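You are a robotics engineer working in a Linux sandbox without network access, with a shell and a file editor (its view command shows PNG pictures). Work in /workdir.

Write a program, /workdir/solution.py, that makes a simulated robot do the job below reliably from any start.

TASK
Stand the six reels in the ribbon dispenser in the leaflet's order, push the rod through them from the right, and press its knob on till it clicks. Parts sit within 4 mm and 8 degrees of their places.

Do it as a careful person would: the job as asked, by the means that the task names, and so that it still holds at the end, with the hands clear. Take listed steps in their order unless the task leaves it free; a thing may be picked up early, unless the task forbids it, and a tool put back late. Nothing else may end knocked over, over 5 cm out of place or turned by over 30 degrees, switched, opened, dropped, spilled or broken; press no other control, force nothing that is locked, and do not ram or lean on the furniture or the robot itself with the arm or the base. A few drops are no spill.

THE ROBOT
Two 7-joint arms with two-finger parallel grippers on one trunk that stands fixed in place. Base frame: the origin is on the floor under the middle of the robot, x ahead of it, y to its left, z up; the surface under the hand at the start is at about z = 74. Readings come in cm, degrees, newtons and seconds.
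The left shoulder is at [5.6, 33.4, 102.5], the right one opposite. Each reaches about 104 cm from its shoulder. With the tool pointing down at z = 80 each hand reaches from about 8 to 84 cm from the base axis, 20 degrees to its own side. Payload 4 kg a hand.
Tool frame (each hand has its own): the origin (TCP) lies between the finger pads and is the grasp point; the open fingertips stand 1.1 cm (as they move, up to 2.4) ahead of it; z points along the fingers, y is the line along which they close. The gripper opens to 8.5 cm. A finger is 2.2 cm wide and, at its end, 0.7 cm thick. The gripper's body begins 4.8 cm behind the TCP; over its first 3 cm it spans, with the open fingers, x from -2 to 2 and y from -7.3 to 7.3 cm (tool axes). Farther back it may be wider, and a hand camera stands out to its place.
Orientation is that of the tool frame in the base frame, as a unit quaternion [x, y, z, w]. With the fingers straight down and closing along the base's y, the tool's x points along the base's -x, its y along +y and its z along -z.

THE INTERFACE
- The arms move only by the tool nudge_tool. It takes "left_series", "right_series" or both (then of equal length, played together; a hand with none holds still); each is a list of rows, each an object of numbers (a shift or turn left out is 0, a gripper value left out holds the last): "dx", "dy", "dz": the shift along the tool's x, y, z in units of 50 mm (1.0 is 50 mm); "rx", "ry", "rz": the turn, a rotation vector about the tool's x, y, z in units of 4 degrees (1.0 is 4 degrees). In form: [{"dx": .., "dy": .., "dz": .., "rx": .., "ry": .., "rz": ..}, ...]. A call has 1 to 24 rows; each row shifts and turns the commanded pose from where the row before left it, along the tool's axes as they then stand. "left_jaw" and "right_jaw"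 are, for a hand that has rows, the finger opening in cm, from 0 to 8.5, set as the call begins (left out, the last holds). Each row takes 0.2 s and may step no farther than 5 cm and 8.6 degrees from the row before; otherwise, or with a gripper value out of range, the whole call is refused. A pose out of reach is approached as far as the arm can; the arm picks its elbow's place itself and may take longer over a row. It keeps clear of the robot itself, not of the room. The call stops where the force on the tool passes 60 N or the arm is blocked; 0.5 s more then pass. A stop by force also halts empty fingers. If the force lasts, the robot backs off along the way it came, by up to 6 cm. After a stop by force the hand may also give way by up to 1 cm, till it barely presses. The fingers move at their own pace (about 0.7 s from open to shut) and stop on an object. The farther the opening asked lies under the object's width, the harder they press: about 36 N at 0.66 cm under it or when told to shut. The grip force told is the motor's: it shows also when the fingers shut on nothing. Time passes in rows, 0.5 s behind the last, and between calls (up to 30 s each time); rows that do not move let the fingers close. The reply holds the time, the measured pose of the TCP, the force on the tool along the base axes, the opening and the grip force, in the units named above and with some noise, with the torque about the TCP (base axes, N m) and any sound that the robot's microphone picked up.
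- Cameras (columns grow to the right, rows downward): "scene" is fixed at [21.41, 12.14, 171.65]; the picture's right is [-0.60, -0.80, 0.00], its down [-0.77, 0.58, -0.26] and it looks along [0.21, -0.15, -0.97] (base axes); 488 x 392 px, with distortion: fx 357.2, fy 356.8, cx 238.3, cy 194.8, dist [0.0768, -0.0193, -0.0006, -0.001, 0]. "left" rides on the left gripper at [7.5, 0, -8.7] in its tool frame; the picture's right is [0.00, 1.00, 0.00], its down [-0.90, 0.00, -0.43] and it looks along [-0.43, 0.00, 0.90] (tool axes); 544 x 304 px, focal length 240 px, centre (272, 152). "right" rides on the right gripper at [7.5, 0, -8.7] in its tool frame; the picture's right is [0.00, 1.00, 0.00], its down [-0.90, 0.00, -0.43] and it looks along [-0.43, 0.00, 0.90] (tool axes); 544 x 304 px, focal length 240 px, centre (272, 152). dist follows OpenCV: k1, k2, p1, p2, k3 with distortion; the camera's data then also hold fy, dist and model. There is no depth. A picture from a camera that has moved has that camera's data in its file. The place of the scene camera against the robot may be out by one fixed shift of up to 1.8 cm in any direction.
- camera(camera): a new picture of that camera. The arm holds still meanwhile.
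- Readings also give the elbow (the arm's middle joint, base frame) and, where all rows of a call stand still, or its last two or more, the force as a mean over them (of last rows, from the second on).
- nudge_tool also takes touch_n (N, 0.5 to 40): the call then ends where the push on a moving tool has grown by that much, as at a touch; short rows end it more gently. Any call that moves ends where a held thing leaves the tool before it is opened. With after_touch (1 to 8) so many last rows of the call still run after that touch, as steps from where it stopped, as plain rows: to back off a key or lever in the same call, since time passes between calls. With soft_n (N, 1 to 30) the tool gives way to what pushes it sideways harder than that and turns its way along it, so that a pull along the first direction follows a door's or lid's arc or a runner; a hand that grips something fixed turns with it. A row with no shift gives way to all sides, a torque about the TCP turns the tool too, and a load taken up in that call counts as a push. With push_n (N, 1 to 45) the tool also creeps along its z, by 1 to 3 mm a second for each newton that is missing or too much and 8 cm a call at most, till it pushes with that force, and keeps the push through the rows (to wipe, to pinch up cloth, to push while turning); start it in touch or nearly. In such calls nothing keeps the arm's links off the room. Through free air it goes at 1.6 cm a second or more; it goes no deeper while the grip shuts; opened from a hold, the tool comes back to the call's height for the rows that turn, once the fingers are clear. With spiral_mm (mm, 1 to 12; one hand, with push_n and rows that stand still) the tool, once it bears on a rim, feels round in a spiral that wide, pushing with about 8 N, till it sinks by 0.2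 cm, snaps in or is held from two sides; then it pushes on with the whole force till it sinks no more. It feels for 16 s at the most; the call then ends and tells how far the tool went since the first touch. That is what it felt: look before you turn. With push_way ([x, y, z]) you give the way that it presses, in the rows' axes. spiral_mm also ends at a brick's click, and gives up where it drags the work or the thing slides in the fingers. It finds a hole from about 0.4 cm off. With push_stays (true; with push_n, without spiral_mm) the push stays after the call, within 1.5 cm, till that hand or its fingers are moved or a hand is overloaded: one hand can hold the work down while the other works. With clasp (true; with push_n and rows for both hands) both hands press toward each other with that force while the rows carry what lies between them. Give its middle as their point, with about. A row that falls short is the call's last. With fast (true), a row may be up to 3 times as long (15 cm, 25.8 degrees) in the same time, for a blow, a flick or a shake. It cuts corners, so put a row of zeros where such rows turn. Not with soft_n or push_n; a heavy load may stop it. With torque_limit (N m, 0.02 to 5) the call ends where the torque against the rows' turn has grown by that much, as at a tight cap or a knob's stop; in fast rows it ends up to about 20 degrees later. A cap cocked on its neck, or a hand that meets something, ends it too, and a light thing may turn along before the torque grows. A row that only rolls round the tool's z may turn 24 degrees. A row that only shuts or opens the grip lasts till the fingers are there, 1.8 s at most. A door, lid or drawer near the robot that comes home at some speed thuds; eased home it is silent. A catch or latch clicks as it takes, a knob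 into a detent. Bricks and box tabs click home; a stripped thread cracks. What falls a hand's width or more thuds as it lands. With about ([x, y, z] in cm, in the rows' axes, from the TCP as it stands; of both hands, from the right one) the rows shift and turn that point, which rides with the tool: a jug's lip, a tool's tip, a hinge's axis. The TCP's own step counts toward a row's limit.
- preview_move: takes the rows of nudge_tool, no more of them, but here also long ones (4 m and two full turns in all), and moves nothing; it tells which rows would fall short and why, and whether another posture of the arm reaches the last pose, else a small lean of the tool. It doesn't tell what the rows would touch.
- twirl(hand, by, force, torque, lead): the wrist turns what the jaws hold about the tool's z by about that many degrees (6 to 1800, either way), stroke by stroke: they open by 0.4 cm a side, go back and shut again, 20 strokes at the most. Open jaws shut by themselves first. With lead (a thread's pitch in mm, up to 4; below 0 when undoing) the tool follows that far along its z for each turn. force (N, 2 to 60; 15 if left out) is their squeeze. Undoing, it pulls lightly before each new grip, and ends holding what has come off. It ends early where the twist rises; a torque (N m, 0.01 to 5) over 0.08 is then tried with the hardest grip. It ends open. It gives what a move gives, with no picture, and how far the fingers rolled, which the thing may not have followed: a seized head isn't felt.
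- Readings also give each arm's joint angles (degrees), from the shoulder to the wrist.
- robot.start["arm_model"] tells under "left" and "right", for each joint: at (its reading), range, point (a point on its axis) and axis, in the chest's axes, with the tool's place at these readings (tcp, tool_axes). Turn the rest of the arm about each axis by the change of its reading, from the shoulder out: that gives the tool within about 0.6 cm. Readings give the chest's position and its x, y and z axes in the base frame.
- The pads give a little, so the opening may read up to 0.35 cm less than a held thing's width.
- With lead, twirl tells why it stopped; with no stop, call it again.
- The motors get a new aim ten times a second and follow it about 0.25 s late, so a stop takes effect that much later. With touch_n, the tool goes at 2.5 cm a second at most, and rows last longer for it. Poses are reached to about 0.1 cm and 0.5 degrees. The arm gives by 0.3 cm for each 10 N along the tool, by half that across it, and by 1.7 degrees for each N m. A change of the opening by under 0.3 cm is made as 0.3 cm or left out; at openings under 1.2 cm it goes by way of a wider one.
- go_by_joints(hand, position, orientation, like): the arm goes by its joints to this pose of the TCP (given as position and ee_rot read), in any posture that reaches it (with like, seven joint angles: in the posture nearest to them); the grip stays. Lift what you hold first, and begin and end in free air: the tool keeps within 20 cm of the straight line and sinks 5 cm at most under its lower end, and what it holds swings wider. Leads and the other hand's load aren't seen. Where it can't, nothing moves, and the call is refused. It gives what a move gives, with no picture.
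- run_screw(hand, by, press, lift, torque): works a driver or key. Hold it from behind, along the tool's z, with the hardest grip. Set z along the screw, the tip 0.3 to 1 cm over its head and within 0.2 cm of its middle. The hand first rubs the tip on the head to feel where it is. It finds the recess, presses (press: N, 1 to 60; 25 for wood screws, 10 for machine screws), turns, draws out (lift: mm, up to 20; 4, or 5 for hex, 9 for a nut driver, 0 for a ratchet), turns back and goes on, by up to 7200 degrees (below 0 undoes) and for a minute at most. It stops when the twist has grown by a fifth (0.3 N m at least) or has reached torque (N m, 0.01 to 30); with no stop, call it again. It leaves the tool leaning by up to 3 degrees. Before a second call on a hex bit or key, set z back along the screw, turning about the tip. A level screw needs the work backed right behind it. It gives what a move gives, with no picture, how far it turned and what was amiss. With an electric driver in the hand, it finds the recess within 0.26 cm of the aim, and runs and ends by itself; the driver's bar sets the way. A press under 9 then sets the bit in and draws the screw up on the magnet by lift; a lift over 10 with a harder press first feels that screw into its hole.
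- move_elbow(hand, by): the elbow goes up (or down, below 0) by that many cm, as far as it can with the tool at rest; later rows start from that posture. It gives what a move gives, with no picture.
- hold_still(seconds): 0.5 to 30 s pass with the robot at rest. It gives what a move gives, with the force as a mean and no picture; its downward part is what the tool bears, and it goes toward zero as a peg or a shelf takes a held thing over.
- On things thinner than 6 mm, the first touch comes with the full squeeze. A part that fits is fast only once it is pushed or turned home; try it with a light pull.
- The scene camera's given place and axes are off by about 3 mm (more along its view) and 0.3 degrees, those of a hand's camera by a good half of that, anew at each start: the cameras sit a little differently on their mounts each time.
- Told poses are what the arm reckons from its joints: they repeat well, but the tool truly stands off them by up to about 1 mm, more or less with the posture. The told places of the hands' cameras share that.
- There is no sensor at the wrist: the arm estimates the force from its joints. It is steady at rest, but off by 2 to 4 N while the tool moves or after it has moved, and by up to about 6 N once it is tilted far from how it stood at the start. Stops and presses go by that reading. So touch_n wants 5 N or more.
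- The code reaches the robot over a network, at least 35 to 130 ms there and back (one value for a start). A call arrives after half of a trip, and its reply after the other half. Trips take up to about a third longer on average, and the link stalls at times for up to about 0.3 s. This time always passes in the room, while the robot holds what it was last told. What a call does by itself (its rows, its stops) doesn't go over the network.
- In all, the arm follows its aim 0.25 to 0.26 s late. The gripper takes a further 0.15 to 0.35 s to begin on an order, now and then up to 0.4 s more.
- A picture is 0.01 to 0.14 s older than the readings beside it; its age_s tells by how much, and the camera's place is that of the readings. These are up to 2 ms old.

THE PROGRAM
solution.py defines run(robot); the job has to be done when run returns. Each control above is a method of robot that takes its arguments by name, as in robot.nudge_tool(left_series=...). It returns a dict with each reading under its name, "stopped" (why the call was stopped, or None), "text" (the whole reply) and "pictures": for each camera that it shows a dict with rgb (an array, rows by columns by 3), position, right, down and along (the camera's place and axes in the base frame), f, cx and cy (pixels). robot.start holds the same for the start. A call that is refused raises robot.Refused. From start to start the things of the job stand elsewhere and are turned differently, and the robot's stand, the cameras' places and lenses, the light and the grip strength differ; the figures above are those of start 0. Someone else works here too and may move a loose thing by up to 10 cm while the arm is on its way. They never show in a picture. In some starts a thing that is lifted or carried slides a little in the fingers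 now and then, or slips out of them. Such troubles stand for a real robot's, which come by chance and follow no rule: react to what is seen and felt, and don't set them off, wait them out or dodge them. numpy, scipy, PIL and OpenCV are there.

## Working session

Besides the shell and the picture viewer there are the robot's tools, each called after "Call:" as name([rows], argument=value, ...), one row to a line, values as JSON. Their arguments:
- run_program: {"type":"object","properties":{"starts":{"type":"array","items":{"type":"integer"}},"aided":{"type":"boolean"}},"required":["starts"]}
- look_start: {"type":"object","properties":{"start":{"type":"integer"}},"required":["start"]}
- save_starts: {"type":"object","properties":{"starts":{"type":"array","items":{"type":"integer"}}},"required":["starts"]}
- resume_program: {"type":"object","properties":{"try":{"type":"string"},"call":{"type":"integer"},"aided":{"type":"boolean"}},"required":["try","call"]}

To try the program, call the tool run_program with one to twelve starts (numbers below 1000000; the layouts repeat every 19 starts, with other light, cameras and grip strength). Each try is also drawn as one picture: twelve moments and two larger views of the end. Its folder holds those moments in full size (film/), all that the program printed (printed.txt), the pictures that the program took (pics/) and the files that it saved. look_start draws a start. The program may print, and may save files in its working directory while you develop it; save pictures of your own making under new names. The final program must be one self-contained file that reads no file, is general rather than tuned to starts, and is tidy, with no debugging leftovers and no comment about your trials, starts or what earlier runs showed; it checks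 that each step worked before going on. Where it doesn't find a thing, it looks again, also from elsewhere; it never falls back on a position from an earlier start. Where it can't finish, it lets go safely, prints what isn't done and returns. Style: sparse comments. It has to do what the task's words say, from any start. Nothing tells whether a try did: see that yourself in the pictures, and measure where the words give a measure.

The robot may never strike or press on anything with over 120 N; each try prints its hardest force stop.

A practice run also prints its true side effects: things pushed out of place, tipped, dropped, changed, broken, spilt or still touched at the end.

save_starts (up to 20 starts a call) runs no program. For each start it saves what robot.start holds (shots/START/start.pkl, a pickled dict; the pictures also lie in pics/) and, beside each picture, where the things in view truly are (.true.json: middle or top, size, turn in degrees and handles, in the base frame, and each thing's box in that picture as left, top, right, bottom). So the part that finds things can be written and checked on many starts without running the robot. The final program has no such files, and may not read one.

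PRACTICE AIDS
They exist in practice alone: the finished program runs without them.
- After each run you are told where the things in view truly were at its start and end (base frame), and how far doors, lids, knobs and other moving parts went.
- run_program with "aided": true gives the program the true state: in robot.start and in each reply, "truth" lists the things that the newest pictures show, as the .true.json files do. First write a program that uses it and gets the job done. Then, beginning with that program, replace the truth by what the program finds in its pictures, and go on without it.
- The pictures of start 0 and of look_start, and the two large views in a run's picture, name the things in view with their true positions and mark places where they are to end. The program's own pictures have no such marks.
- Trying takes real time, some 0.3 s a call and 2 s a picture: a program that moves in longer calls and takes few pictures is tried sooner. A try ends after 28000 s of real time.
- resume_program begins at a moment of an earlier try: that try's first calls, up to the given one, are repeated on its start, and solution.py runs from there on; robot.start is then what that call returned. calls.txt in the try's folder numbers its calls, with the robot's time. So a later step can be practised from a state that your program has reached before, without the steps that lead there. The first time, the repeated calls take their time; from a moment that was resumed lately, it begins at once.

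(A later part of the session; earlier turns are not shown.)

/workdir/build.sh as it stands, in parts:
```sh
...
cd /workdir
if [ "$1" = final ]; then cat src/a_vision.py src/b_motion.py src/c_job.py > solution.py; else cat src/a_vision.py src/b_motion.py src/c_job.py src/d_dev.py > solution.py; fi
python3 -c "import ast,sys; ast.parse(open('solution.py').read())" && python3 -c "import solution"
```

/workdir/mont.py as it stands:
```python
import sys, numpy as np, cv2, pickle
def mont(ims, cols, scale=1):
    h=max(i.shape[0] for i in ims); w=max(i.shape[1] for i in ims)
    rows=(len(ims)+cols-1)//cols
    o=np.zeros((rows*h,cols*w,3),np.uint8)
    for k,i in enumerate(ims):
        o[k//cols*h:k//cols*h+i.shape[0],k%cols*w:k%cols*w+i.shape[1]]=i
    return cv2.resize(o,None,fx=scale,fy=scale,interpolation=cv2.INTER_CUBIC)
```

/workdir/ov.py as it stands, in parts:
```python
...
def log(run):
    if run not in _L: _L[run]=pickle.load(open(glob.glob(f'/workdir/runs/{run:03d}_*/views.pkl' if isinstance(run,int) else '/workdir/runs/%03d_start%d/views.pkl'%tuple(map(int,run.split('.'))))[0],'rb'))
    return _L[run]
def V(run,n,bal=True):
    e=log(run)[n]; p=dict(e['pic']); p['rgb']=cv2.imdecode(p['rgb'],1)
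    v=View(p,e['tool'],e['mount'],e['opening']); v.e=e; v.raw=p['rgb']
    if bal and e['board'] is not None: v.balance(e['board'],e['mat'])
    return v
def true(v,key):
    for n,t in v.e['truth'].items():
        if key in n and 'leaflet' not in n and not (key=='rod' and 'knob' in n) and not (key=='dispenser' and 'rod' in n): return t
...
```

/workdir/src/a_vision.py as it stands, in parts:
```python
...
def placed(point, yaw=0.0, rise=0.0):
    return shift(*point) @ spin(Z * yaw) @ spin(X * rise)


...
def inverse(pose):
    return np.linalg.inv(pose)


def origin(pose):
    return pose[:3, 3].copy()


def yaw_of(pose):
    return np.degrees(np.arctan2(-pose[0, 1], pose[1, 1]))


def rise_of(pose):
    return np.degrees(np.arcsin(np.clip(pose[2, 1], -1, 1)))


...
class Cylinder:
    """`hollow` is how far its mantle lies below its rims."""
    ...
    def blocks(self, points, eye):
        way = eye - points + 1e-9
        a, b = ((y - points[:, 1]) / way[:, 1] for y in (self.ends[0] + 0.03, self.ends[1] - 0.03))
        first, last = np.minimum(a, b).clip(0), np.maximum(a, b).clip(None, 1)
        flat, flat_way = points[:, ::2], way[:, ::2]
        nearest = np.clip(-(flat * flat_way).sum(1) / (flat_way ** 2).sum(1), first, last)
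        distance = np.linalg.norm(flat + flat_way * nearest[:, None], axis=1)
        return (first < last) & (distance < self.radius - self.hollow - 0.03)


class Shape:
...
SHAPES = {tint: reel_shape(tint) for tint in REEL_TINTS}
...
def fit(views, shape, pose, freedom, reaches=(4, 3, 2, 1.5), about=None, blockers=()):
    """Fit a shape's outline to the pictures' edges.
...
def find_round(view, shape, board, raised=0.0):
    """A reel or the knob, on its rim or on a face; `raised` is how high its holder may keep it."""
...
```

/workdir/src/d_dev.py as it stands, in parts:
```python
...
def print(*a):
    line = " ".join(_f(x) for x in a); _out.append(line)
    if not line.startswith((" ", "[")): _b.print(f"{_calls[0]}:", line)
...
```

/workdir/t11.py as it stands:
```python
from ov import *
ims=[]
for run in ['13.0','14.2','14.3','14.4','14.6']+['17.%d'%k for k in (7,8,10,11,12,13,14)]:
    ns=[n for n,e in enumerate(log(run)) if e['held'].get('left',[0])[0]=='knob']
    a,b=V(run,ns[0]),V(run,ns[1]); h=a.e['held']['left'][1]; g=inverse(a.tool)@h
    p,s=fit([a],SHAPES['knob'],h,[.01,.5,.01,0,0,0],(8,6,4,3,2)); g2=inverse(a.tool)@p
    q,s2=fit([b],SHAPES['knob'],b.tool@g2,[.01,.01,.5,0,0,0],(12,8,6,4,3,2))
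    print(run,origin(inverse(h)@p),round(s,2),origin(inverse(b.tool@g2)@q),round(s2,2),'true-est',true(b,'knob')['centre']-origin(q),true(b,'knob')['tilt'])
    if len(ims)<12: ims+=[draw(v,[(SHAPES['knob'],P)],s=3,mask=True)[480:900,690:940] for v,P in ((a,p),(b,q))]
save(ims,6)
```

View /workdir/pics/m1.png

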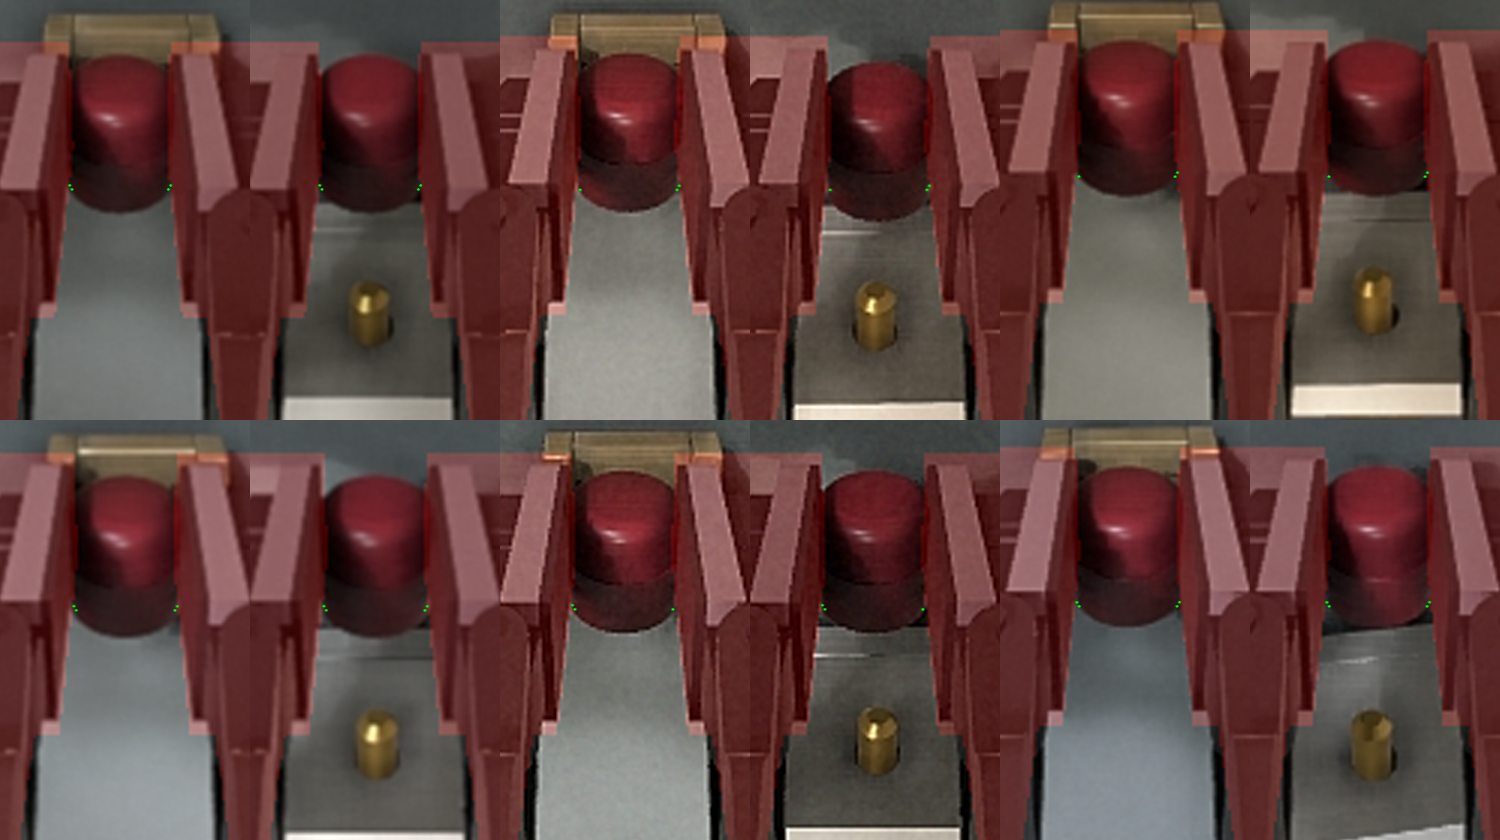

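```bash
cd /workdir && python3 - <<'E'
s=open('src/a_vision.py').read()
s=s.replace("for y in (self.ends[0] + 0.03, self.ends[1] - 0.03))","for y in (self.ends[0] + self.bevel, self.ends[1] - self.bevel))")
s=s.replace("(distance < self.radius - self.hollow - 0.03)","(distance < self.radius - self.hollow - self.bevel)")
open('src/a_vision.py','w').write(s)
E
python3 t11.py; cat > t12.py <<'E'
from ov import *
for run in ['13.0','14.2','14.3','14.4','14.6']+['17.%d'%k for k in (7,8,10,11,12,13,14)]:
    n=[n for n,e in enumerate(log(run)) if e['held'].get('left',[0])[0]=='knob'][0]
    vs=[V(run,n-k) for k in (3,2,1)]; B=vs[0].e['board']; t=true(vs[0],'knob')
    p=find_round(vs[0],SHAPES['knob'],B,.6); o=find_round(V(run,4),SHAPES['knob'],B,.6)
    k,s=fit(vs,SHAPES['knob'],placed(origin(p),yaw_of(B)),[.4,.4,.4,3,0,4],(8,6,4,3,2,1.5))
    print(run,origin(p)-t['centre'],round(yaw_of(p)-yaw_of(B)),round(rise_of(p)),'| far',origin(o)-t['centre'],round(rise_of(o)),'| 3v',origin(k)-t['centre'],round(yaw_of(k)-yaw_of(B),1),round(rise_of(k),1),round(s,2))
E
python3 t12.py
```

```text
13.0 [-0.  0. -0.] 0.92 [ 0.   -0.   -0.01] 0.91 true-est [ 0.1  -0.04  0.13] 90
14.2 [-0.    0.02 -0.  ] 0.92 [-0.   -0.    0.24] 0.83 true-est [ 0.03 -0.2  -0.26] 92
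14.3 [ 0.    0.05 -0.  ] 0.94 [-0.   -0.   -0.01] 0.87 true-est [ 0.   -0.   -0.08] 92
14.4 [ 0.   -0.07 -0.  ] 0.94 [ 0.   -0.   -0.02] 0.89 true-est [-0.01  0.05  0.09] 92
14.6 [-0.  0. -0.] 0.92 [ 0.   -0.   -0.02] 0.92 true-est [-0.03  0.04  0.1 ] 91
17.7 [ 0.    0.06 -0.  ] 0.94 [ 0.   -0.    0.01] 0.79 true-est [-0.   -0.01 -0.04] 89
17.8 [-0.   -0.04 -0.  ] 0.91 [ 0.   -0.    0.06] 0.81 true-est [-0.    0.03 -0.06] 91
17.10 [ 0.    0.11 -0.  ] 0.78 [-0.   -0.    0.16] 0.81 true-est [ 0.07 -0.06 -0.18] 91
17.11 [-0.   -0.03 -0.  ] 0.92 [-0.   -0.   -0.01] 0.91 true-est [-0.01  0.06  0.12] 91
17.12 [ 0.    0.04 -0.  ] 0.94 [ 0.   -0.   -0.01] 0.92 true-est [ 0.05 -0.02  0.04] 89
17.13 [-0.  0. -0.] 0.9 [ 0.   -0.    0.39] 0.73 true-est [ 0.01 -0.21 -0.31] 93
17.14 [-0.   -0.02 -0.  ] 0.94 [ 0.   -0.   -0.01] 0.92 true-est [-0.06  0.04 -0.02] 91
13.0 [-0.13  0.25 -0.56] -7 90 | far [ 0.03  0.36 -0.56] 90 | 3v [-0.14  0.06 -0.08] 0.2 -2.2 0.83
14.2 [-0.02  0.29 -0.53] -22 90 | far [ 0.05  0.25 -0.53] 90 | 3v [-0.01  0.03  0.09] 0.5 -4.2 0.91
14.3 [-0.06  0.18 -0.5 ] -12 90 | far [ 0.09  0.22 -0.5 ] 90 | 3v [-0.01 -0.09  0.12] -0.2 -3.7 0.85
14.4 [-0.    0.21 -0.58] -5 90 | far [ 0.05  0.39 -0.58] 90 | 3v [ 0.01 -0.08  0.09] 1.6 -3.9 0.76
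14.6 [-0.02  0.21 -0.55] 1 90 | far [-0.06  0.22 -0.55] 90 | 3v [-0.03  0.   -0.09] 0.3 -3.6 0.89
17.7 [-0.09  0.31 -0.54] -12 90 | far [ 0.22  0.36 -0.54] 90 | 3v [-0.04  0.02  0.14] -0.7 -5.0 0.92
17.8 [-0.09  0.25 -0.57] -17 90 | far [ 0.11  0.53 -0.58] 90 | 3v [-0.05 -0.01  0.07] 0.4 -4.0 0.92
17.10 [-0.15  0.25 -0.53] -4 90 | far [ 0.    0.36 -0.53] 90 | 3v [-0.03 -0.03  0.14] -0.7 -3.8 0.87
17.11 [ 0.02  0.23 -0.61] -3 90 | far [-0.06  0.36 -0.61] 90 | 3v [ 0.03 -0.05  0.03] -0.3 -3.5 0.83
17.12 [ 0.05  0.22 -0.59] 10 90 | far [ 0.05  0.27 -0.59] 90 | 3v [ 0.03 -0.01 -0.04] 1.2 -3.1 0.73
17.13 [-0.03  0.17 -0.55] -12 90 | far [ 0.11  0.32 -0.55] 90 | 3v [-0.02 -0.1   0.05] -1.3 -4.1 0.9
17.14 [-0.04  0.2  -0.53] -18 90 | far [ 0.09  0.29 -0.53] 90 | 3v [ 0.04 -0.05  0.09] -0.5 -4.4 0.88
```

```bash
cd /workdir && cat > t11.py <<'E'
from ov import *
plain=Shape([Cylinder(1,-1.1,1.1,None,bevel=.25,spacing=.1)])
for run in ['13.0','14.2','14.3','14.4','14.6']+['17.%d'%k for k in (7,8,10,11,12,13,14)]:
    ns=[n for n,e in enumerate(log(run)) if e['held'].get('left',[0])[0]=='knob']
    a,b=V(run,ns[0]),V(run,ns[1]); h=a.e['held']['left'][1]; hb=b.e['held']['left'][1]
    tr=[np.array(true(v,'knob')['centre'])-origin(H) for v,H in ((a,h),(b,hb))]
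    s=f"{run} true slide {tr[1]-tr[0]} tilt {true(a,'knob')['tilt']}>{true(b,'knob')['tilt']} est rise {rise_of(h):.1f}>{rise_of(hb):.1f}"
    for sh in (SHAPES['knob'],plain):
        p,s1=fit([a],sh,h,[.01,.5,.5,0,0,0],(8,6,4,3,2)); q,s2=fit([b],sh,hb,[.01,.5,.5,0,0,0],(8,6,4,3,2))
        s+=f" | {origin(inverse(h)@p)[1:]} d {(origin(inverse(hb)@q)-origin(inverse(h)@p))[1:]} {s2:.2f}"
    print(s)
E
python3 t11.py; grep -h "rod to" runs/017_start1[03]/log.txt runs/014_start[23]/printed.txt
```

```text
13.0 true slide [0.01 0.04 0.05] tilt 93>90 est rise -3.6>-0.2 | [-0.12 -0.16] d [-0.   -0.01] 0.91 | [0.05 0.12] d [-0.02 -0.02] 0.90
14.2 true slide [ 0.01 -0.13  0.04] tilt 93>92 est rise -3.9>0.1 | [-0.13 -0.2 ] d [-0.07  0.16] 0.91 | [0.05 0.07] d [-0.14  0.08] 0.92
14.3 true slide [ 0.01 -0.01 -0.01] tilt 93>92 est rise -1.8>-0.2 | [-0.13 -0.25] d [0.06 0.07] 0.89 | [0.04 0.01] d [0.   0.01] 0.90
14.4 true slide [-0.01 -0.05  0.06] tilt 93>92 est rise -1.9>-0.2 | [-0.23 -0.2 ] d [0.06 0.06] 0.84 | [1.1  1.24] d [-1.11 -1.11] 0.92
14.6 true slide [ 0.03  0.05 -0.05] tilt 93>91 est rise -2.7>0.1 | [-0.07 -0.1 ] d [0.04 0.03] 0.93 | [0.11 0.16] d [0.02 0.02] 0.90
17.7 true slide [-0.06 -0.01  0.07] tilt 92>89 est rise -3.5>0.2 | [-0.09 -0.2 ] d [0.11 0.16] 0.79 | [0.1  0.09] d [0.05 0.09] 0.85
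17.8 true slide [-0.05 -0.    0.  ] tilt 93>91 est rise -2.7>0.0 | [-0.15 -0.14] d [0.1  0.19] 0.81 | [0.02 0.11] d [0.1  0.18] 0.85
17.10 true slide [-0.01 -0.05  0.05] tilt 93>91 est rise -1.7>-0.3 | [-0.09 -0.26] d [-0.04  0.12] 0.82 | [ 0.09 -0.  ] d [-0.09  0.04] 0.88
17.11 true slide [-0.01 -0.02  0.03] tilt 93>91 est rise -2.5>-0.2 | [-0.11 -0.11] d [0.05 0.05] 0.91 | [0.1  0.19] d [-0.  0.] 0.90
17.12 true slide [-0.01 -0.05  0.02] tilt 93>89 est rise -3.4>-0.2 | [-0.12 -0.21] d [0.02 0.02] 0.91 | [0.03 0.04] d [0.01 0.02] 0.87
17.13 true slide [ 0.04 -0.29  0.07] tilt 93>93 est rise -4.6>-0.1 | [-0.15 -0.2 ] d [-0.17  0.2 ] 0.89 | [0.08 0.13] d [-0.29  0.05] 0.94
17.14 true slide [-0.08 -0.01 -0.03] tilt 93>91 est rise -2.3>0.2 | [-0.18 -0.21] d [0.07 0.09] 0.93 | [0.03 0.1 ] d [0.01 0.02] 0.88
   rod to dispenser [ -0.19 -13.83   0.  ] -0.37 0.23 0.93 change [-0.06  0.38  0.08]
   rod to dispenser [ -0.   -12.39   0.01] 0.19 -0.06 0.91 change [-0.03  0.14  0.02]
   rod to dispenser [  0.11 -14.32  -0.07] -0.17 -0.08 0.96 change [ 0.06 -0.07  0.14]
   rod to dispenser [ -0.09 -12.47  -0.11] 0.13 -0.26 0.93 change [-0.11  0.05 -0.11]
   rod to dispenser [  0.06 -14.2   -0.02] -0.23 0.13 0.96 change [0.07 0.02 0.07]
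   rod to dispenser [ -0.07 -12.46  -0.02] 0.35 0.21 0.91 change [-0.11  0.04 -0.02]
   rod to dispenser [  0.1  -14.11  -0.16] 0.07 -0.03 0.93 change [-0.13  0.05  0.01]
   rod to dispenser [  0.08 -12.6   -0.01] 0.02 -0.17 0.92 change [0.09 0.06 0.01]
```

```bash
cd /workdir && ls && cat build.sh && wc -l src/*.py && cat src/a_vision.py
```

```text
base.py
build.sh
colstat.py
meas.py
meas2.py
meas3.py
meas4.py
mont.py
off.py
ov.py
pics
runs
shots
slides.py
solution.py
src
start0
t1.py
t10.py
t11.py
t12.py
t2.py
t3.py
t4.py
t5.py
t6.py
t7.py
t8.py
t9.py
tomo.py
tomo2.py
zoom.py
#!/bin/bash
cd /workdir
if [ "$1" = final ]; then cat src/a_vision.py src/b_motion.py src/c_job.py > solution.py; else cat src/a_vision.py src/b_motion.py src/c_job.py src/d_dev.py > solution.py; fi
python3 -c "import ast,sys; ast.parse(open('solution.py').read())" && python3 -c "import solution"
  509 src/a_vision.py
  162 src/b_motion.py
  452 src/c_job.py
   73 src/d_dev.py
   39 src/x_knob.py
   70 src/x_rod.py
 1305 total
"""Stand six reels in a ribbon dispenser, push the rod through and press its knob on.

Lengths are in cm, angles in degrees, poses are 4 x 4 matrices. Every part has its own
y along its axis; the dispenser's y points to the left and its origin lies between its holes.
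"""
import itertools

import cv2
import numpy as np
from scipy.optimize import linear_sum_assignment
from scipy.spatial.transform import Rotation

X, Y, Z = np.eye(3)
TABLE_Z = 74.0
BOARD_HEIGHT, BOARD_HALF = 0.6, (15.0, 30.0)
HOLE_HEIGHT, HALF_LENGTH, HALF_WIDTH, WALL = 3.9, 11.7, 3.4, 0.9
SLOT_PITCH = 3.4
REEL_RADIUS, REEL_WIDTH = 2.7, 2.0
SHAFT_RADIUS, SHAFT_LENGTH, HANDLE_RADIUS, HANDLE_LENGTH = 0.4, 24.6, 0.88, 3.4
KNOB_RADIUS, KNOB_LENGTH = 1.0, 2.2
KNOB_SEAT = SHAFT_LENGTH - HALF_LENGTH
REEL_TINTS = ("white", "brown", "pink", "purple", "teal", "yellow")

# Colour classes as (least hue, most hue, least saturation, most saturation) in log chroma,
# taken against the board's mat.
TINTS = {
    "teal": (150, 200, 0.22, 9), "purple": (40, 75, 0.3, 9), "pink": (2, 33, 0.24, 0.62),
    "red": (-14, 17, 0.62, 9), "brown": (-43, -14, 0.24, 0.8), "yellow": (-86, -65, 0.46, 9),
    "brass": (-84, -55, 0.3, 9),
}


def unit(v):
    return v / np.maximum(np.linalg.norm(v, axis=-1, keepdims=True), 1e-9)


def shift(x=0.0, y=0.0, z=0.0):
    pose = np.eye(4)
    pose[:3, 3] = x, y, z
    return pose


def spin(rotvec):
    pose = np.eye(4)
    pose[:3, :3] = Rotation.from_rotvec(rotvec, degrees=True).as_matrix()
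    return pose


def placed(point, yaw=0.0, rise=0.0):
    return shift(*point) @ spin(Z * yaw) @ spin(X * rise)


def carry(pose, points):
    return np.asarray(points, float) @ pose[:3, :3].T + pose[:3, 3]


def inverse(pose):
    return np.linalg.inv(pose)


def origin(pose):
    return pose[:3, 3].copy()


def yaw_of(pose):
    return np.degrees(np.arctan2(-pose[0, 1], pose[1, 1]))


def rise_of(pose):
    return np.degrees(np.arcsin(np.clip(pose[2, 1], -1, 1)))


def wrap(angle, middle=0.0, period=360.0):
    return (angle - middle + period / 2) % period - period / 2 + middle


def rotvec_of(pose):
    return Rotation.from_matrix(pose[:3, :3]).as_rotvec(degrees=True)


def ramp(value, width):
    return np.clip(value / width + 0.5, 0, 1)


class Box:
    def __init__(self, low, high):
        self.low, self.high = np.minimum(low, high), np.maximum(low, high)
        self.corners = np.array(list(itertools.product(*zip(self.low, self.high))))

    def blocks(self, points, eye):
        way = eye - points + 1e-9
        a, b = (self.low + 0.03 - points) / way, (self.high - 0.03 - points) / way
        return np.minimum(a, b).max(1).clip(0) < np.maximum(a, b).min(1).clip(None, 1)


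class Lines:
    """Straight edges. With a tint they bound a patch of that colour around `centre`."""

    def __init__(self, segments, spacing, tint=None, centre=(0, 0, 0)):
        self.tint, self.centre = tint, np.array(centre, float)
        points, tangents = [], []
        for a, b in np.array(segments, float):
            count = max(2, round(np.linalg.norm(b - a) / spacing))
            points.append(a + np.outer((np.arange(count) + 0.5) / count, b - a))
            tangents.append(np.tile(unit(b - a), (count, 1)))
        self.points, self.tangents = np.vstack(points), np.vstack(tangents)

    def outline(self, eye):
        return self.points, self.tangents


class Cylinder:
    """`hollow` is how far its mantle lies below its rims."""

    def __init__(self, radius, start, end, tint=None, bevel=0.05, rims=(0, 1), hollow=0.0, spacing=0.3):
        self.radius, self.ends, self.tint = radius, (start, end), tint
        self.bevel, self.rims, self.hollow = bevel, rims, hollow
        self.centre = Y * (start + end) / 2
        angles = np.linspace(0, 2 * np.pi, int(16 + 5 * radius / spacing), endpoint=False)
        self.ring = np.stack([np.cos(angles), 0 * angles, np.sin(angles)], 1)
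        self.corners = np.vstack([self.ring * radius + Y * y for y in self.ends])

    def outline(self, eye):
        """The silhouette as seen from `eye`."""
        radius, ends = self.radius - self.bevel, (self.ends[0] + self.bevel, self.ends[1] - self.bevel)
        points, tangents = [], []
        for k in self.rims:
            cap_seen = (eye[1] - ends[k]) * (2 * k - 1) > 0
            ring = self.ring[(self.ring @ eye > radius) != cap_seen]
            points.append(ring * radius + Y * ends[k])
            tangents.append(np.cross(ring, Y))
        distance, radius = np.hypot(eye[0], eye[2]), radius - self.hollow
        if distance > radius:
            along = np.linspace(ends[0] + 0.25, ends[1] - 0.25, int(5 + 2.5 * (ends[1] - ends[0])))
            for side in (1, -1):
                angle = np.arctan2(eye[2], eye[0]) + side * np.arccos(radius / distance)
                points.append(np.outer(along, Y) + radius * np.array([np.cos(angle), 0, np.sin(angle)]))
                tangents.append(np.tile(Y, (len(along), 1)))
        points, tangents = np.vstack(points), np.vstack(tangents)
        outward = unit(np.cross(tangents, eye - points))
        outward *= np.sign((outward * (points - self.centre)).sum(1, keepdims=True))
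        return points + self.bevel * outward, tangents

    def blocks(self, points, eye):
        way = eye - points + 1e-9
        a, b = ((y - points[:, 1]) / way[:, 1] for y in (self.ends[0] + self.bevel, self.ends[1] - self.bevel))
        first, last = np.minimum(a, b).clip(0), np.maximum(a, b).clip(None, 1)
        flat, flat_way = points[:, ::2], way[:, ::2]
        nearest = np.clip(-(flat * flat_way).sum(1) / (flat_way ** 2).sum(1), first, last)
        distance = np.linalg.norm(flat + flat_way * nearest[:, None], axis=1)
        return (first < last) & (distance < self.radius - self.hollow - self.bevel)


class Shape:
    def __init__(self, parts, solids=None):
        self.parts, self.solids = parts, parts if solids is None else solids


def dispenser_shape():
    """The labelled side, which is the lower one, lies toward -x."""
    w, outer, inner, foot, top = HALF_WIDTH, HALF_LENGTH, HALF_LENGTH - WALL, -HOLE_HEIGHT, 1.6
    ends, solids = [], [Box((-w, -outer, foot), (w, outer, -REEL_RADIUS))]
    for s in (1, -1):
        ends += [[(-w, s * y, z), (w, s * y, z)] for y, z in ((outer, top), (inner, top), (outer, foot))]
        for x in (w, -w):
            ends += [[(x, s * inner, top), (x, s * outer, top)], [(x, s * outer, foot), (x, s * outer, top)]]
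        solids += [Box((-w, s * inner, foot), (w, s * outer, top))]
    solids += [Box((x, -outer, foot), (np.sign(x) * w, outer, z)) for x, z in ((-3.1, 0.3), (-2.78, -0.08), (3.1, 1.1))]
    rims = (-w, 0.3), (-3.1, 0.3), (-2.78, -0.08), (w, 1.1), (3.1, 1.1), (-w, foot), (w, foot)
    sides = [[(x, -inner, z), (x, inner, z)] for x, z in rims]
    ring = Cylinder(0.5, 0, 0).ring[::2] * 0.5
    holes = [[a + Y * y, b + Y * y] for y in (outer, -outer) for a, b in zip(ring, np.roll(ring, 1, 0))]
    return Shape([Lines(ends + holes, 0.3), Lines(sides, 0.9)], solids)


def board_shape():
    corners = [(14.4 * x, 29.4 * y, 0) for x, y in ((1, 1), (1, -1), (-1, -1), (-1, 1), (1, 1))]
    return Shape([Lines(list(zip(corners, corners[1:])), 0.8, "dark")], [])


def pads_shape():
    """The outline of the fully open finger pads, in the tool frame."""
    inner, half, tip, corner, outer, root = 4.258, 1.066, 1.111, 0.934, 4.93, -2.608
    edges = np.array([
        [(-half, inner, -2.4), (-half, inner, 0.5)], [(-0.6, inner, tip), (0.6, inner, tip)],
        [(1.0, inner + 0.1, corner), (1.0, inner + 0.6, corner)], [(half, outer, 0.25), (half, outer, 0.7)],
        [(-half, inner + 0.1, root), (-half, inner + 0.4, root)]])
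    return Shape([Lines(edges * (1, s, 1), 0.12, "dark", (0, s * 4.6, -0.8)) for s in (1, -1)], [])


def reel_shape(tint):
    return Shape([Cylinder(REEL_RADIUS, -REEL_WIDTH / 2, REEL_WIDTH / 2, tint, hollow=0.27)])


DISPENSER, BOARD, PADS = dispenser_shape(), board_shape(), pads_shape()
SHAPES = {tint: reel_shape(tint) for tint in REEL_TINTS}
SHAPES["knob"] = Shape([Cylinder(KNOB_RADIUS, -KNOB_LENGTH / 2, KNOB_LENGTH / 2, "red", bevel=0.25, spacing=0.1)])
# The rod's origin is its tip.
SHAFT = Shape([Cylinder(SHAFT_RADIUS, -SHAFT_LENGTH, 0, "brass", bevel=0.15, rims=(1,))])
HANDLE = Shape([Cylinder(HANDLE_RADIUS, -SHAFT_LENGTH - HANDLE_LENGTH, -SHAFT_LENGTH, "brown", bevel=0.2)])
SHAPES["rod"] = Shape(SHAFT.parts + HANDLE.parts)
MOUNT = shift(7.51, 0, -8.68) @ spin(Y * -25.5) @ spin(Z * 90)


def fingertip(opening):
    """How far the fingertips stand ahead of the TCP."""
    return np.sqrt(5.7 ** 2 - (opening / 2 - 0.62) ** 2) - 3.3


class View:
    """A hand camera's picture, with the camera's pose."""

    def __init__(self, picture, tool, mount, opening):
        self.tool, self.eye = tool, tool @ mount
        self.focal, self.middle = picture["f"], np.array([picture["cx"], picture["cy"]]) - 0.5
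        raw = np.asarray(picture["rgb"], np.float32)
        self.rgb = cv2.GaussianBlur(raw, (0, 0), 0.6)
        self.log = np.log(cv2.GaussianBlur(raw, (0, 0), 0.8) + 4)
        self.chroma = self.log[..., ::2] - self.log[..., 1:2]
        self.maps = {}
        self.free = np.ones(raw.shape[:2], np.uint8)
        half, tip = opening / 2, fingertip(opening)
        for s in (1, -1):
            finger = Box((-1.1, s * half, tip - 3.8), (1.1, s * (half + 1.4), tip))
            knuckle = Box((-1.5, s * (half + 0.4), tip - 5.0), (1.7, s * (half + 2.9), tip - 3.0))
            link = Box((-1.5, s * 1.5, -7.0), (2.0, s * 6.8, -6.0))
            self.hide(carry(tool, finger.corners))
            self.hide(carry(tool, np.vstack([knuckle.corners, link.corners])))

    def balance(self, board, fallback):
        """Take colours against the board's mat; returns the mat's own, or `fallback` if little of it shows."""
        inner = self.cover(carry(board, np.array([(1, 1, 0), (1, -1, 0), (-1, -1, 0), (-1, 1, 0)]) * (13, 28, 0)))
        chroma = self.chroma[(inner & self.free > 0) & (np.linalg.norm(self.chroma - fallback, axis=2) < 0.2)]
        mat = np.median(chroma, axis=0) if len(chroma) > 25000 else fallback
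        self.chroma -= np.float32(mat)
        return mat

    def project(self, points):
        local = carry(inverse(self.eye), points)
        return local[..., :2] / np.maximum(local[..., 2:], 0.5) * self.focal + self.middle

    def on_level(self, pixel, z):
        ray = self.eye[:3, :3] @ np.append((np.array(pixel) - self.middle) / self.focal, 1)
        return origin(self.eye) + ray * (z - self.eye[2, 3]) / min(ray[2], -0.05)

    def cover(self, points):
        mask = np.zeros_like(self.free)
        hull = cv2.convexHull(np.round(self.project(points).clip(-4000, 4000) * 8).astype(np.int32))
        return cv2.fillConvexPoly(mask, hull, 1, shift=3)

    def hide(self, points):
        self.free[cv2.dilate(self.cover(points), np.ones((3, 3))) > 0] = 0

    def sample(self, image, pixels, border=cv2.BORDER_REPLICATE):
        pixels = np.float32(pixels if pixels.ndim == 3 else pixels[:, None])
        return cv2.remap(image, pixels, None, cv2.INTER_LINEAR, borderMode=border)

    def shows(self, pixels):
        inside = ((pixels > 2) & (pixels < np.array(self.free.shape[::-1]) - 3)).all(1)
        return inside & (self.sample(self.free, pixels)[:, 0] > 0)

    def map(self, tint):
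        """How much each pixel belongs to a colour class, from 0 to 1."""
        if tint not in self.maps:
            if tint == "dark":
                found = 1 - self.rgb.mean(2) / np.percentile(self.rgb, 90)
            elif tint == "white":
                # White is a little more magenta than the mat and bluer than wood, in warm or cool light.
                red, blue = cv2.split(cv2.GaussianBlur(self.chroma, (0, 0), 0.8))
                light = self.log.mean(2)
                found = (ramp(0.038 - abs(0.82 * red + 0.57 * blue - 0.072), 0.025) * ramp(0.07 - abs(blue - 0.05), 0.03)
                         * ramp(light - np.median(light) + 1.0, 0.3))
            else:
                low, high, least, most = TINTS[tint]
                saturation = np.linalg.norm(self.chroma, axis=2)
                hue = wrap(np.degrees(np.arctan2(self.chroma[..., 1], self.chroma[..., 0])), (low + high) / 2)
                found = (ramp(np.minimum(hue - low, high - hue), 8)
                         * ramp(saturation - least, 0.6 * least) * ramp(most - saturation, 0.1))
            self.maps[tint] = np.float32(found)
        return self.maps[tint]

    def edges(self, tint, pixels, normals, reach):
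        """The offset to the best edge along each normal, and whether there is one."""
        steps = np.arange(-reach - 0.75, reach + 0.76, 0.25)
        line = pixels[:, None] + normals[:, None] * steps[:, None]
        aside = (normals[:, ::-1] * (1, -1))[:, None]
        image = self.map(tint) if tint else self.rgb
        profile = sum(self.sample(image, line + k * aside) for k in (-1, 0, 1)) / 3
        drop = profile[:, :-6] - profile[:, 6:]
        if not tint:
            drop = 2.5 * np.linalg.norm(drop, axis=2) / (profile.mean((1, 2))[:, None] + 30)
        steps = steps[3:-3]
        inner = drop[:, 1:-1]
        peaks = (inner >= drop[:, :-2]) & (inner > drop[:, 2:])
        merit = peaks * inner * (1 - 0.5 * (steps[1:-1] / reach) ** 2)
        rows, best = np.arange(len(drop)), merit.argmax(1) + 1
        a, b, c = (drop[rows, best + k] for k in (-1, 0, 1))
        offset = steps[best] + 0.125 * (a - c) / np.minimum(a - 2 * b + c, -1e-6)
        return offset, merit.max(1) > 0.1


def seen_outline(view, shape, part, pose, blockers=()):
    """Visible outline points of a part: world points, pixels and outward pixel normals."""
    points, tangents = part.outline(carry(inverse(pose), origin(view.eye)))
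    ahead, points = carry(pose, points + 0.01 * tangents), carry(pose, points)
    pixels = view.project(points)
    normals = unit(view.project(ahead) - pixels)[:, ::-1] * (1, -1)
    normals[((pixels - view.project(carry(pose, part.centre))) * normals).sum(1) < 0] *= -1
    seen = view.shows(pixels)
    for other, other_pose in [(shape, pose), *blockers]:
        back = inverse(other_pose)
        for solid in other.solids:
            seen &= ~solid.blocks(carry(back, points), carry(back, origin(view.eye)))
    return points[seen], pixels[seen], normals[seen]


def fit(views, shape, pose, freedom, reaches=(4, 3, 2, 1.5), about=None, blockers=()):
    """Fit a shape's outline to the pictures' edges.

    `freedom` tells how far it may be expected to shift along and turn round the axes of the frame
    `about`. Returns the pose and, for the worst part, the share of its outline that lies on an edge.
    """
    about = pose if about is None else about
    # The seventh unknown is how much colour patches are swollen by blur.
    stiffness = np.diag(1 / np.maximum([*freedom, 1.0], 1e-4) ** 2)
    moved = np.zeros(7)
    for reach in reaches:
        rows = []
        for view, (index, part) in itertools.product(views, enumerate(shape.parts)):
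            points, pixels, normals = seen_outline(view, shape, part, pose, blockers)
            if len(points):
                pull = np.stack([((view.project(points + 0.01 * axis) - pixels) * normals).sum(1) * 100
                                 for axis in about[:3, :3].T], 1)
                twist = np.radians(np.cross(carry(inverse(about), points), pull))
                constants = np.tile((part.tint in (*TINTS, "white"), index), (len(points), 1))
                rows.append(np.column_stack([pull, twist, constants, *view.edges(part.tint, pixels, normals, reach)]))
        if sum(map(len, rows)) < 12:
            return pose, 0.0
        rows, step = np.vstack(rows), np.zeros(7)
        slopes, (indices, offsets, found) = rows[:, :7], rows[:, 7:].T
        for scale in np.array([1, 0.6, 0.35, 0.25]) * reach:
            weighted = slopes.T * found / (1 + ((offsets - slopes @ step) / scale) ** 2)
            step = np.linalg.solve(weighted @ slopes + stiffness, weighted @ offsets - stiffness @ moved)
        moved[:6] += step[:6]
        pose = about @ shift(*step[:3]) @ spin(step[3:6]) @ inverse(about) @ pose
    hits = found * (abs(offsets - slopes @ step) < 0.5 * reach)
    return pose, min(hits[indices == k].sum() / ((indices == k).sum() + 3) for k in range(len(shape.parts)))


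def scan(views, shape, centre, reach, yaws, cell=0.25, keep=4):
    """Search a level area for a shape's top outline; returns the likeliest poses, best first."""
    groups = {}
    for part in shape.parts:
        points, tangents = part.outline(Z * 1e4)
        for point, tangent in zip(points, tangents):
            across = int(abs(tangent[0]) > 0.7)
            if point[2] > -1 and abs(tangent[2]) < 0.7:
                sign = np.sign((point - part.centre)[across])
                groups.setdefault((part.tint, round(point[2] * 2) / 2, across), []).append((*point[:2], sign))
    size = np.ceil(abs(np.vstack(list(groups.values()))[:, :2]).max(0) / cell).astype(int) + 1
    span = round(reach / cell)
    grid = np.dstack(np.meshgrid(*(np.arange(-n, n + 1) * cell for n in size + span), indexing="ij"))
    found = []
    for yaw in yaws:
        frame, total = placed(centre, yaw), 0
        for view, ((tint, z, across), members) in itertools.product(views, groups.items()):
            pixels = view.project(carry(frame, np.dstack([grid, np.full(grid.shape[:2], z)])))
            plan = cv2.GaussianBlur(view.sample(view.map(tint) if tint else view.rgb, pixels), (0, 0), 0.8)
            slope = [cv2.Sobel(plan, -1, k, 1 - k, ksize=1) for k in (across, 1 - across)]
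            if tint:
                edge = -np.clip(slope[0] * 5, -1, 1)
            else:
                own, other = (np.linalg.norm(s, axis=2) / (plan.mean(2) + 30) for s in slope)
                edge = (own - other) / (own + other + 0.25)
            edge *= view.sample(view.free, pixels, cv2.BORDER_CONSTANT)
            kernel = np.zeros(2 * size + 1, np.float32)
            for x, y, sign in members:
                kernel[round(x / cell) + size[0], round(y / cell) + size[1]] += sign if tint else 1
            total = total + cv2.filter2D(edge, -1, kernel)[size[0]:-size[0], size[1]:-size[1]]
        best = np.array(np.unravel_index(total.argmax(), total.shape))
        found.append((total.max(), frame @ shift(*(best - span) * cell)))
    return [pose for _, pose in sorted(found, key=lambda item: -item[0])[:keep]]


def patches(view, tint, least_area, most=5):
    """The largest patches of a colour, as (convex mask, centre pixel)."""
    mask = cv2.morphologyEx(np.uint8(view.map(tint) > 0.5) & view.free, cv2.MORPH_OPEN, np.ones((2, 2)))
    outlines = cv2.findContours(mask, cv2.RETR_EXTERNAL, cv2.CHAIN_APPROX_SIMPLE)[0]
    found = []
    for outline in sorted(outlines, key=cv2.contourArea, reverse=True)[:most]:
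        if cv2.contourArea(outline) >= least_area:
            patch = cv2.fillConvexPoly(np.zeros_like(mask), cv2.convexHull(outline), 1)
            found.append((patch, np.argwhere(patch).mean(0)[::-1]))
    return found


def overlap(view, body, pose, patch):
    cover = view.cover(carry(pose, body.corners))
    return np.count_nonzero(cover & patch) / max(1, np.count_nonzero(cover & view.free | patch))


def filled(view, tint, pose):
    """How much of the top of a reel at `pose` shows that colour."""
    eye = carry(inverse(pose), origin(view.eye))
    angles = np.arctan2(eye[0], eye[2]) + np.linspace(-0.6, 0.6, 9)
    points = [(2.5 * np.sin(angle), y, 2.5 * np.cos(angle)) for angle in angles for y in (-0.6, 0, 0.6)]
    return view.sample(view.map(tint), view.project(carry(pose, points)), cv2.BORDER_CONSTANT).mean()


def ground(board, point):
    """The height of the board or the table under a point."""
    return board[2, 3] - BOARD_HEIGHT * np.any(abs(carry(inverse(board), point)[:2]) > BOARD_HALF)


def near_board(board, point):
    x, y, _ = carry(inverse(board), point)
    return -BOARD_HALF[0] - 13 < x < BOARD_HALF[0] + 5 and abs(y) < BOARD_HALF[1] + 13


def find_board(views, centre):
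    poses = scan(views, BOARD, centre, 30, np.arange(-20, 21, 2), cell=0.4, keep=3)
    return max((fit(views, BOARD, pose, [1, 1, 0.5, 0, 0, 2]) for pose in poses), key=lambda found: found[1])


def best_dispenser(views, starts, contents, held=()):
    """`contents` are the shapes that stand in it, with their poses in its frame."""
    fits = (fit(views, DISPENSER, start, [0.3, 0.3, 0.1, 0, 0, 1.5], (3, 2, 1.5, 1.5),
                blockers=[*held, *((shape, start @ pose) for shape, pose in contents)]) for start in starts)
    pose, support = max(fits, key=lambda found: found[1])
    pose[2, 3] = starts[0][2, 3]
    return pose, support


def follow_dispenser(views, pose, contents, held):
    """The dispenser's pose, given that it is still within a centimetre of `pose`."""
    return best_dispenser(views, [pose @ shift(x, y) for x in (0, -0.4, 0.4) for y in (0, -0.5, 0.5)], contents, held)


def find_dispenser(views, centre, reach, yaws, contents, flips=(0,)):
    starts = [pose @ shift(x) @ spin(Z * flip) for pose in scan(views, DISPENSER, centre, reach, yaws, keep=3)
              for x in (-0.8, -0.4, 0, 0.4, 0.8) for flip in flips]
    return best_dispenser(views, starts, contents)


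def labelled(view, pose):
    """Whether the dispenser's wall toward -x bears the label, which is less red than the wall beside it."""
    def redness(span):
        points = [(-HALF_WIDTH, s * y, z) for y in np.linspace(*span, 12) for s in (1, -1) for z in (-1, -1.4, -1.8)]
        return view.sample(view.chroma, view.project(carry(pose, points)))[..., 0].mean()

    return redness((7, 10)) - redness((0, 5.5)) > 0.12


def find_round(view, shape, board, raised=0.0):
    """A reel or the knob, on its rim or on a face; `raised` is how high its holder may keep it."""
    body = shape.parts[0]
    rests = [(body.radius + lift, yaw, 0) for lift in {0, raised} for yaw in range(-90, 90, 15)]
    rests.append((body.ends[1], 0, 90))
    guesses = []
    for patch, centre in patches(view, body.tint, 30):
        point = view.on_level(centre, board[2, 3] + body.radius)
        if near_board(board, point):
            for height, yaw, rise in rests:
                pose = placed(view.on_level(centre, ground(board, point) + height), yaw_of(board) + yaw, rise)
                guesses.append((overlap(view, body, pose, patch), pose, patch))
    best = None, 0.0
    for _, pose, patch in sorted(guesses, key=lambda guess: -guess[0])[:4]:
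        freedom = [0.6, 0.6, 0.01, 0, 0, 8 * (rise_of(pose) < 45)]
        pose, support = fit([view], shape, pose, freedom, (6, 4, 3, 2), placed(origin(pose), yaw_of(board)))
        score = overlap(view, body, pose, patch)
        if support > 0.4 and score > max(0.6, best[1]):
            best = pose, score
    return best[0]


def find_rod(view, board):
    best = None, 0.3
    yaws, along = np.radians(np.arange(360)), np.arange(3, SHAFT_LENGTH, 0.3)
    for (patch, centre), height in itertools.product(patches(view, "brown", 30), (1.0, 2.0)):
        point = view.on_level(centre, board[2, 3] + height)
        if not near_board(board, point):
            continue
        rays = point + np.stack([-np.sin(yaws), np.cos(yaws), 0 * yaws], 1)[:, None] * along[:, None]
        yaw = view.sample(view.map("brass"), view.project(rays), cv2.BORDER_CONSTANT).sum(1).argmax()
        pose = placed(point, yaw) @ shift(0, SHAFT_LENGTH + HANDLE_LENGTH / 2)
        pose, support = fit([view], SHAPES["rod"], pose, [0.5, 0.5, 0.2, 0.5, 0, 2], about=placed(point, yaw))
        if support > best[1] and overlap(view, HANDLE.parts[0], pose, patch) > 0.5:
            best = pose, support
    return best[0]


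def read_order(view, level):
    """The reels' colours, from the knob's end on, in the leaflet's picture of the finished dispenser."""
    maps = np.dstack([view.map(tint) for tint in REEL_TINTS[1:]])
    maps = np.dstack([(1 - maps.max(2)) * (view.log.mean(2) > np.median(view.log) - 0.5), maps])
    places = (2.5 - np.arange(6)) * SLOT_PITCH
    best = None, 0.5
    for (_, knob), (_, handle) in itertools.product(patches(view, "red", 4, 10), patches(view, "brown", 4, 20)):
        knob, handle = view.on_level(knob, level), view.on_level(handle, level)
        if not 8 < np.linalg.norm(knob - handle) < 20:
            continue
        line = knob + np.outer((KNOB_SEAT - places) / (KNOB_SEAT + HALF_LENGTH + HANDLE_LENGTH / 2), handle - knob)
        across = np.cross(handle - knob, Z) * 0.04
        pixels = view.project(line[:, None] + np.outer((-1, 0, 1), across))
        shares = np.column_stack([view.sample(np.float32(tint), pixels).mean(1) for tint in maps.transpose(2, 0, 1)])
        slots, tints = linear_sum_assignment(shares, maximize=True)
        if shares[slots, tints].min() > best[1] and view.shows(pixels[:, 1]).all():
            best = [REEL_TINTS[k] for k in tints], shares[slots, tints].min()
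    return best[0]
```

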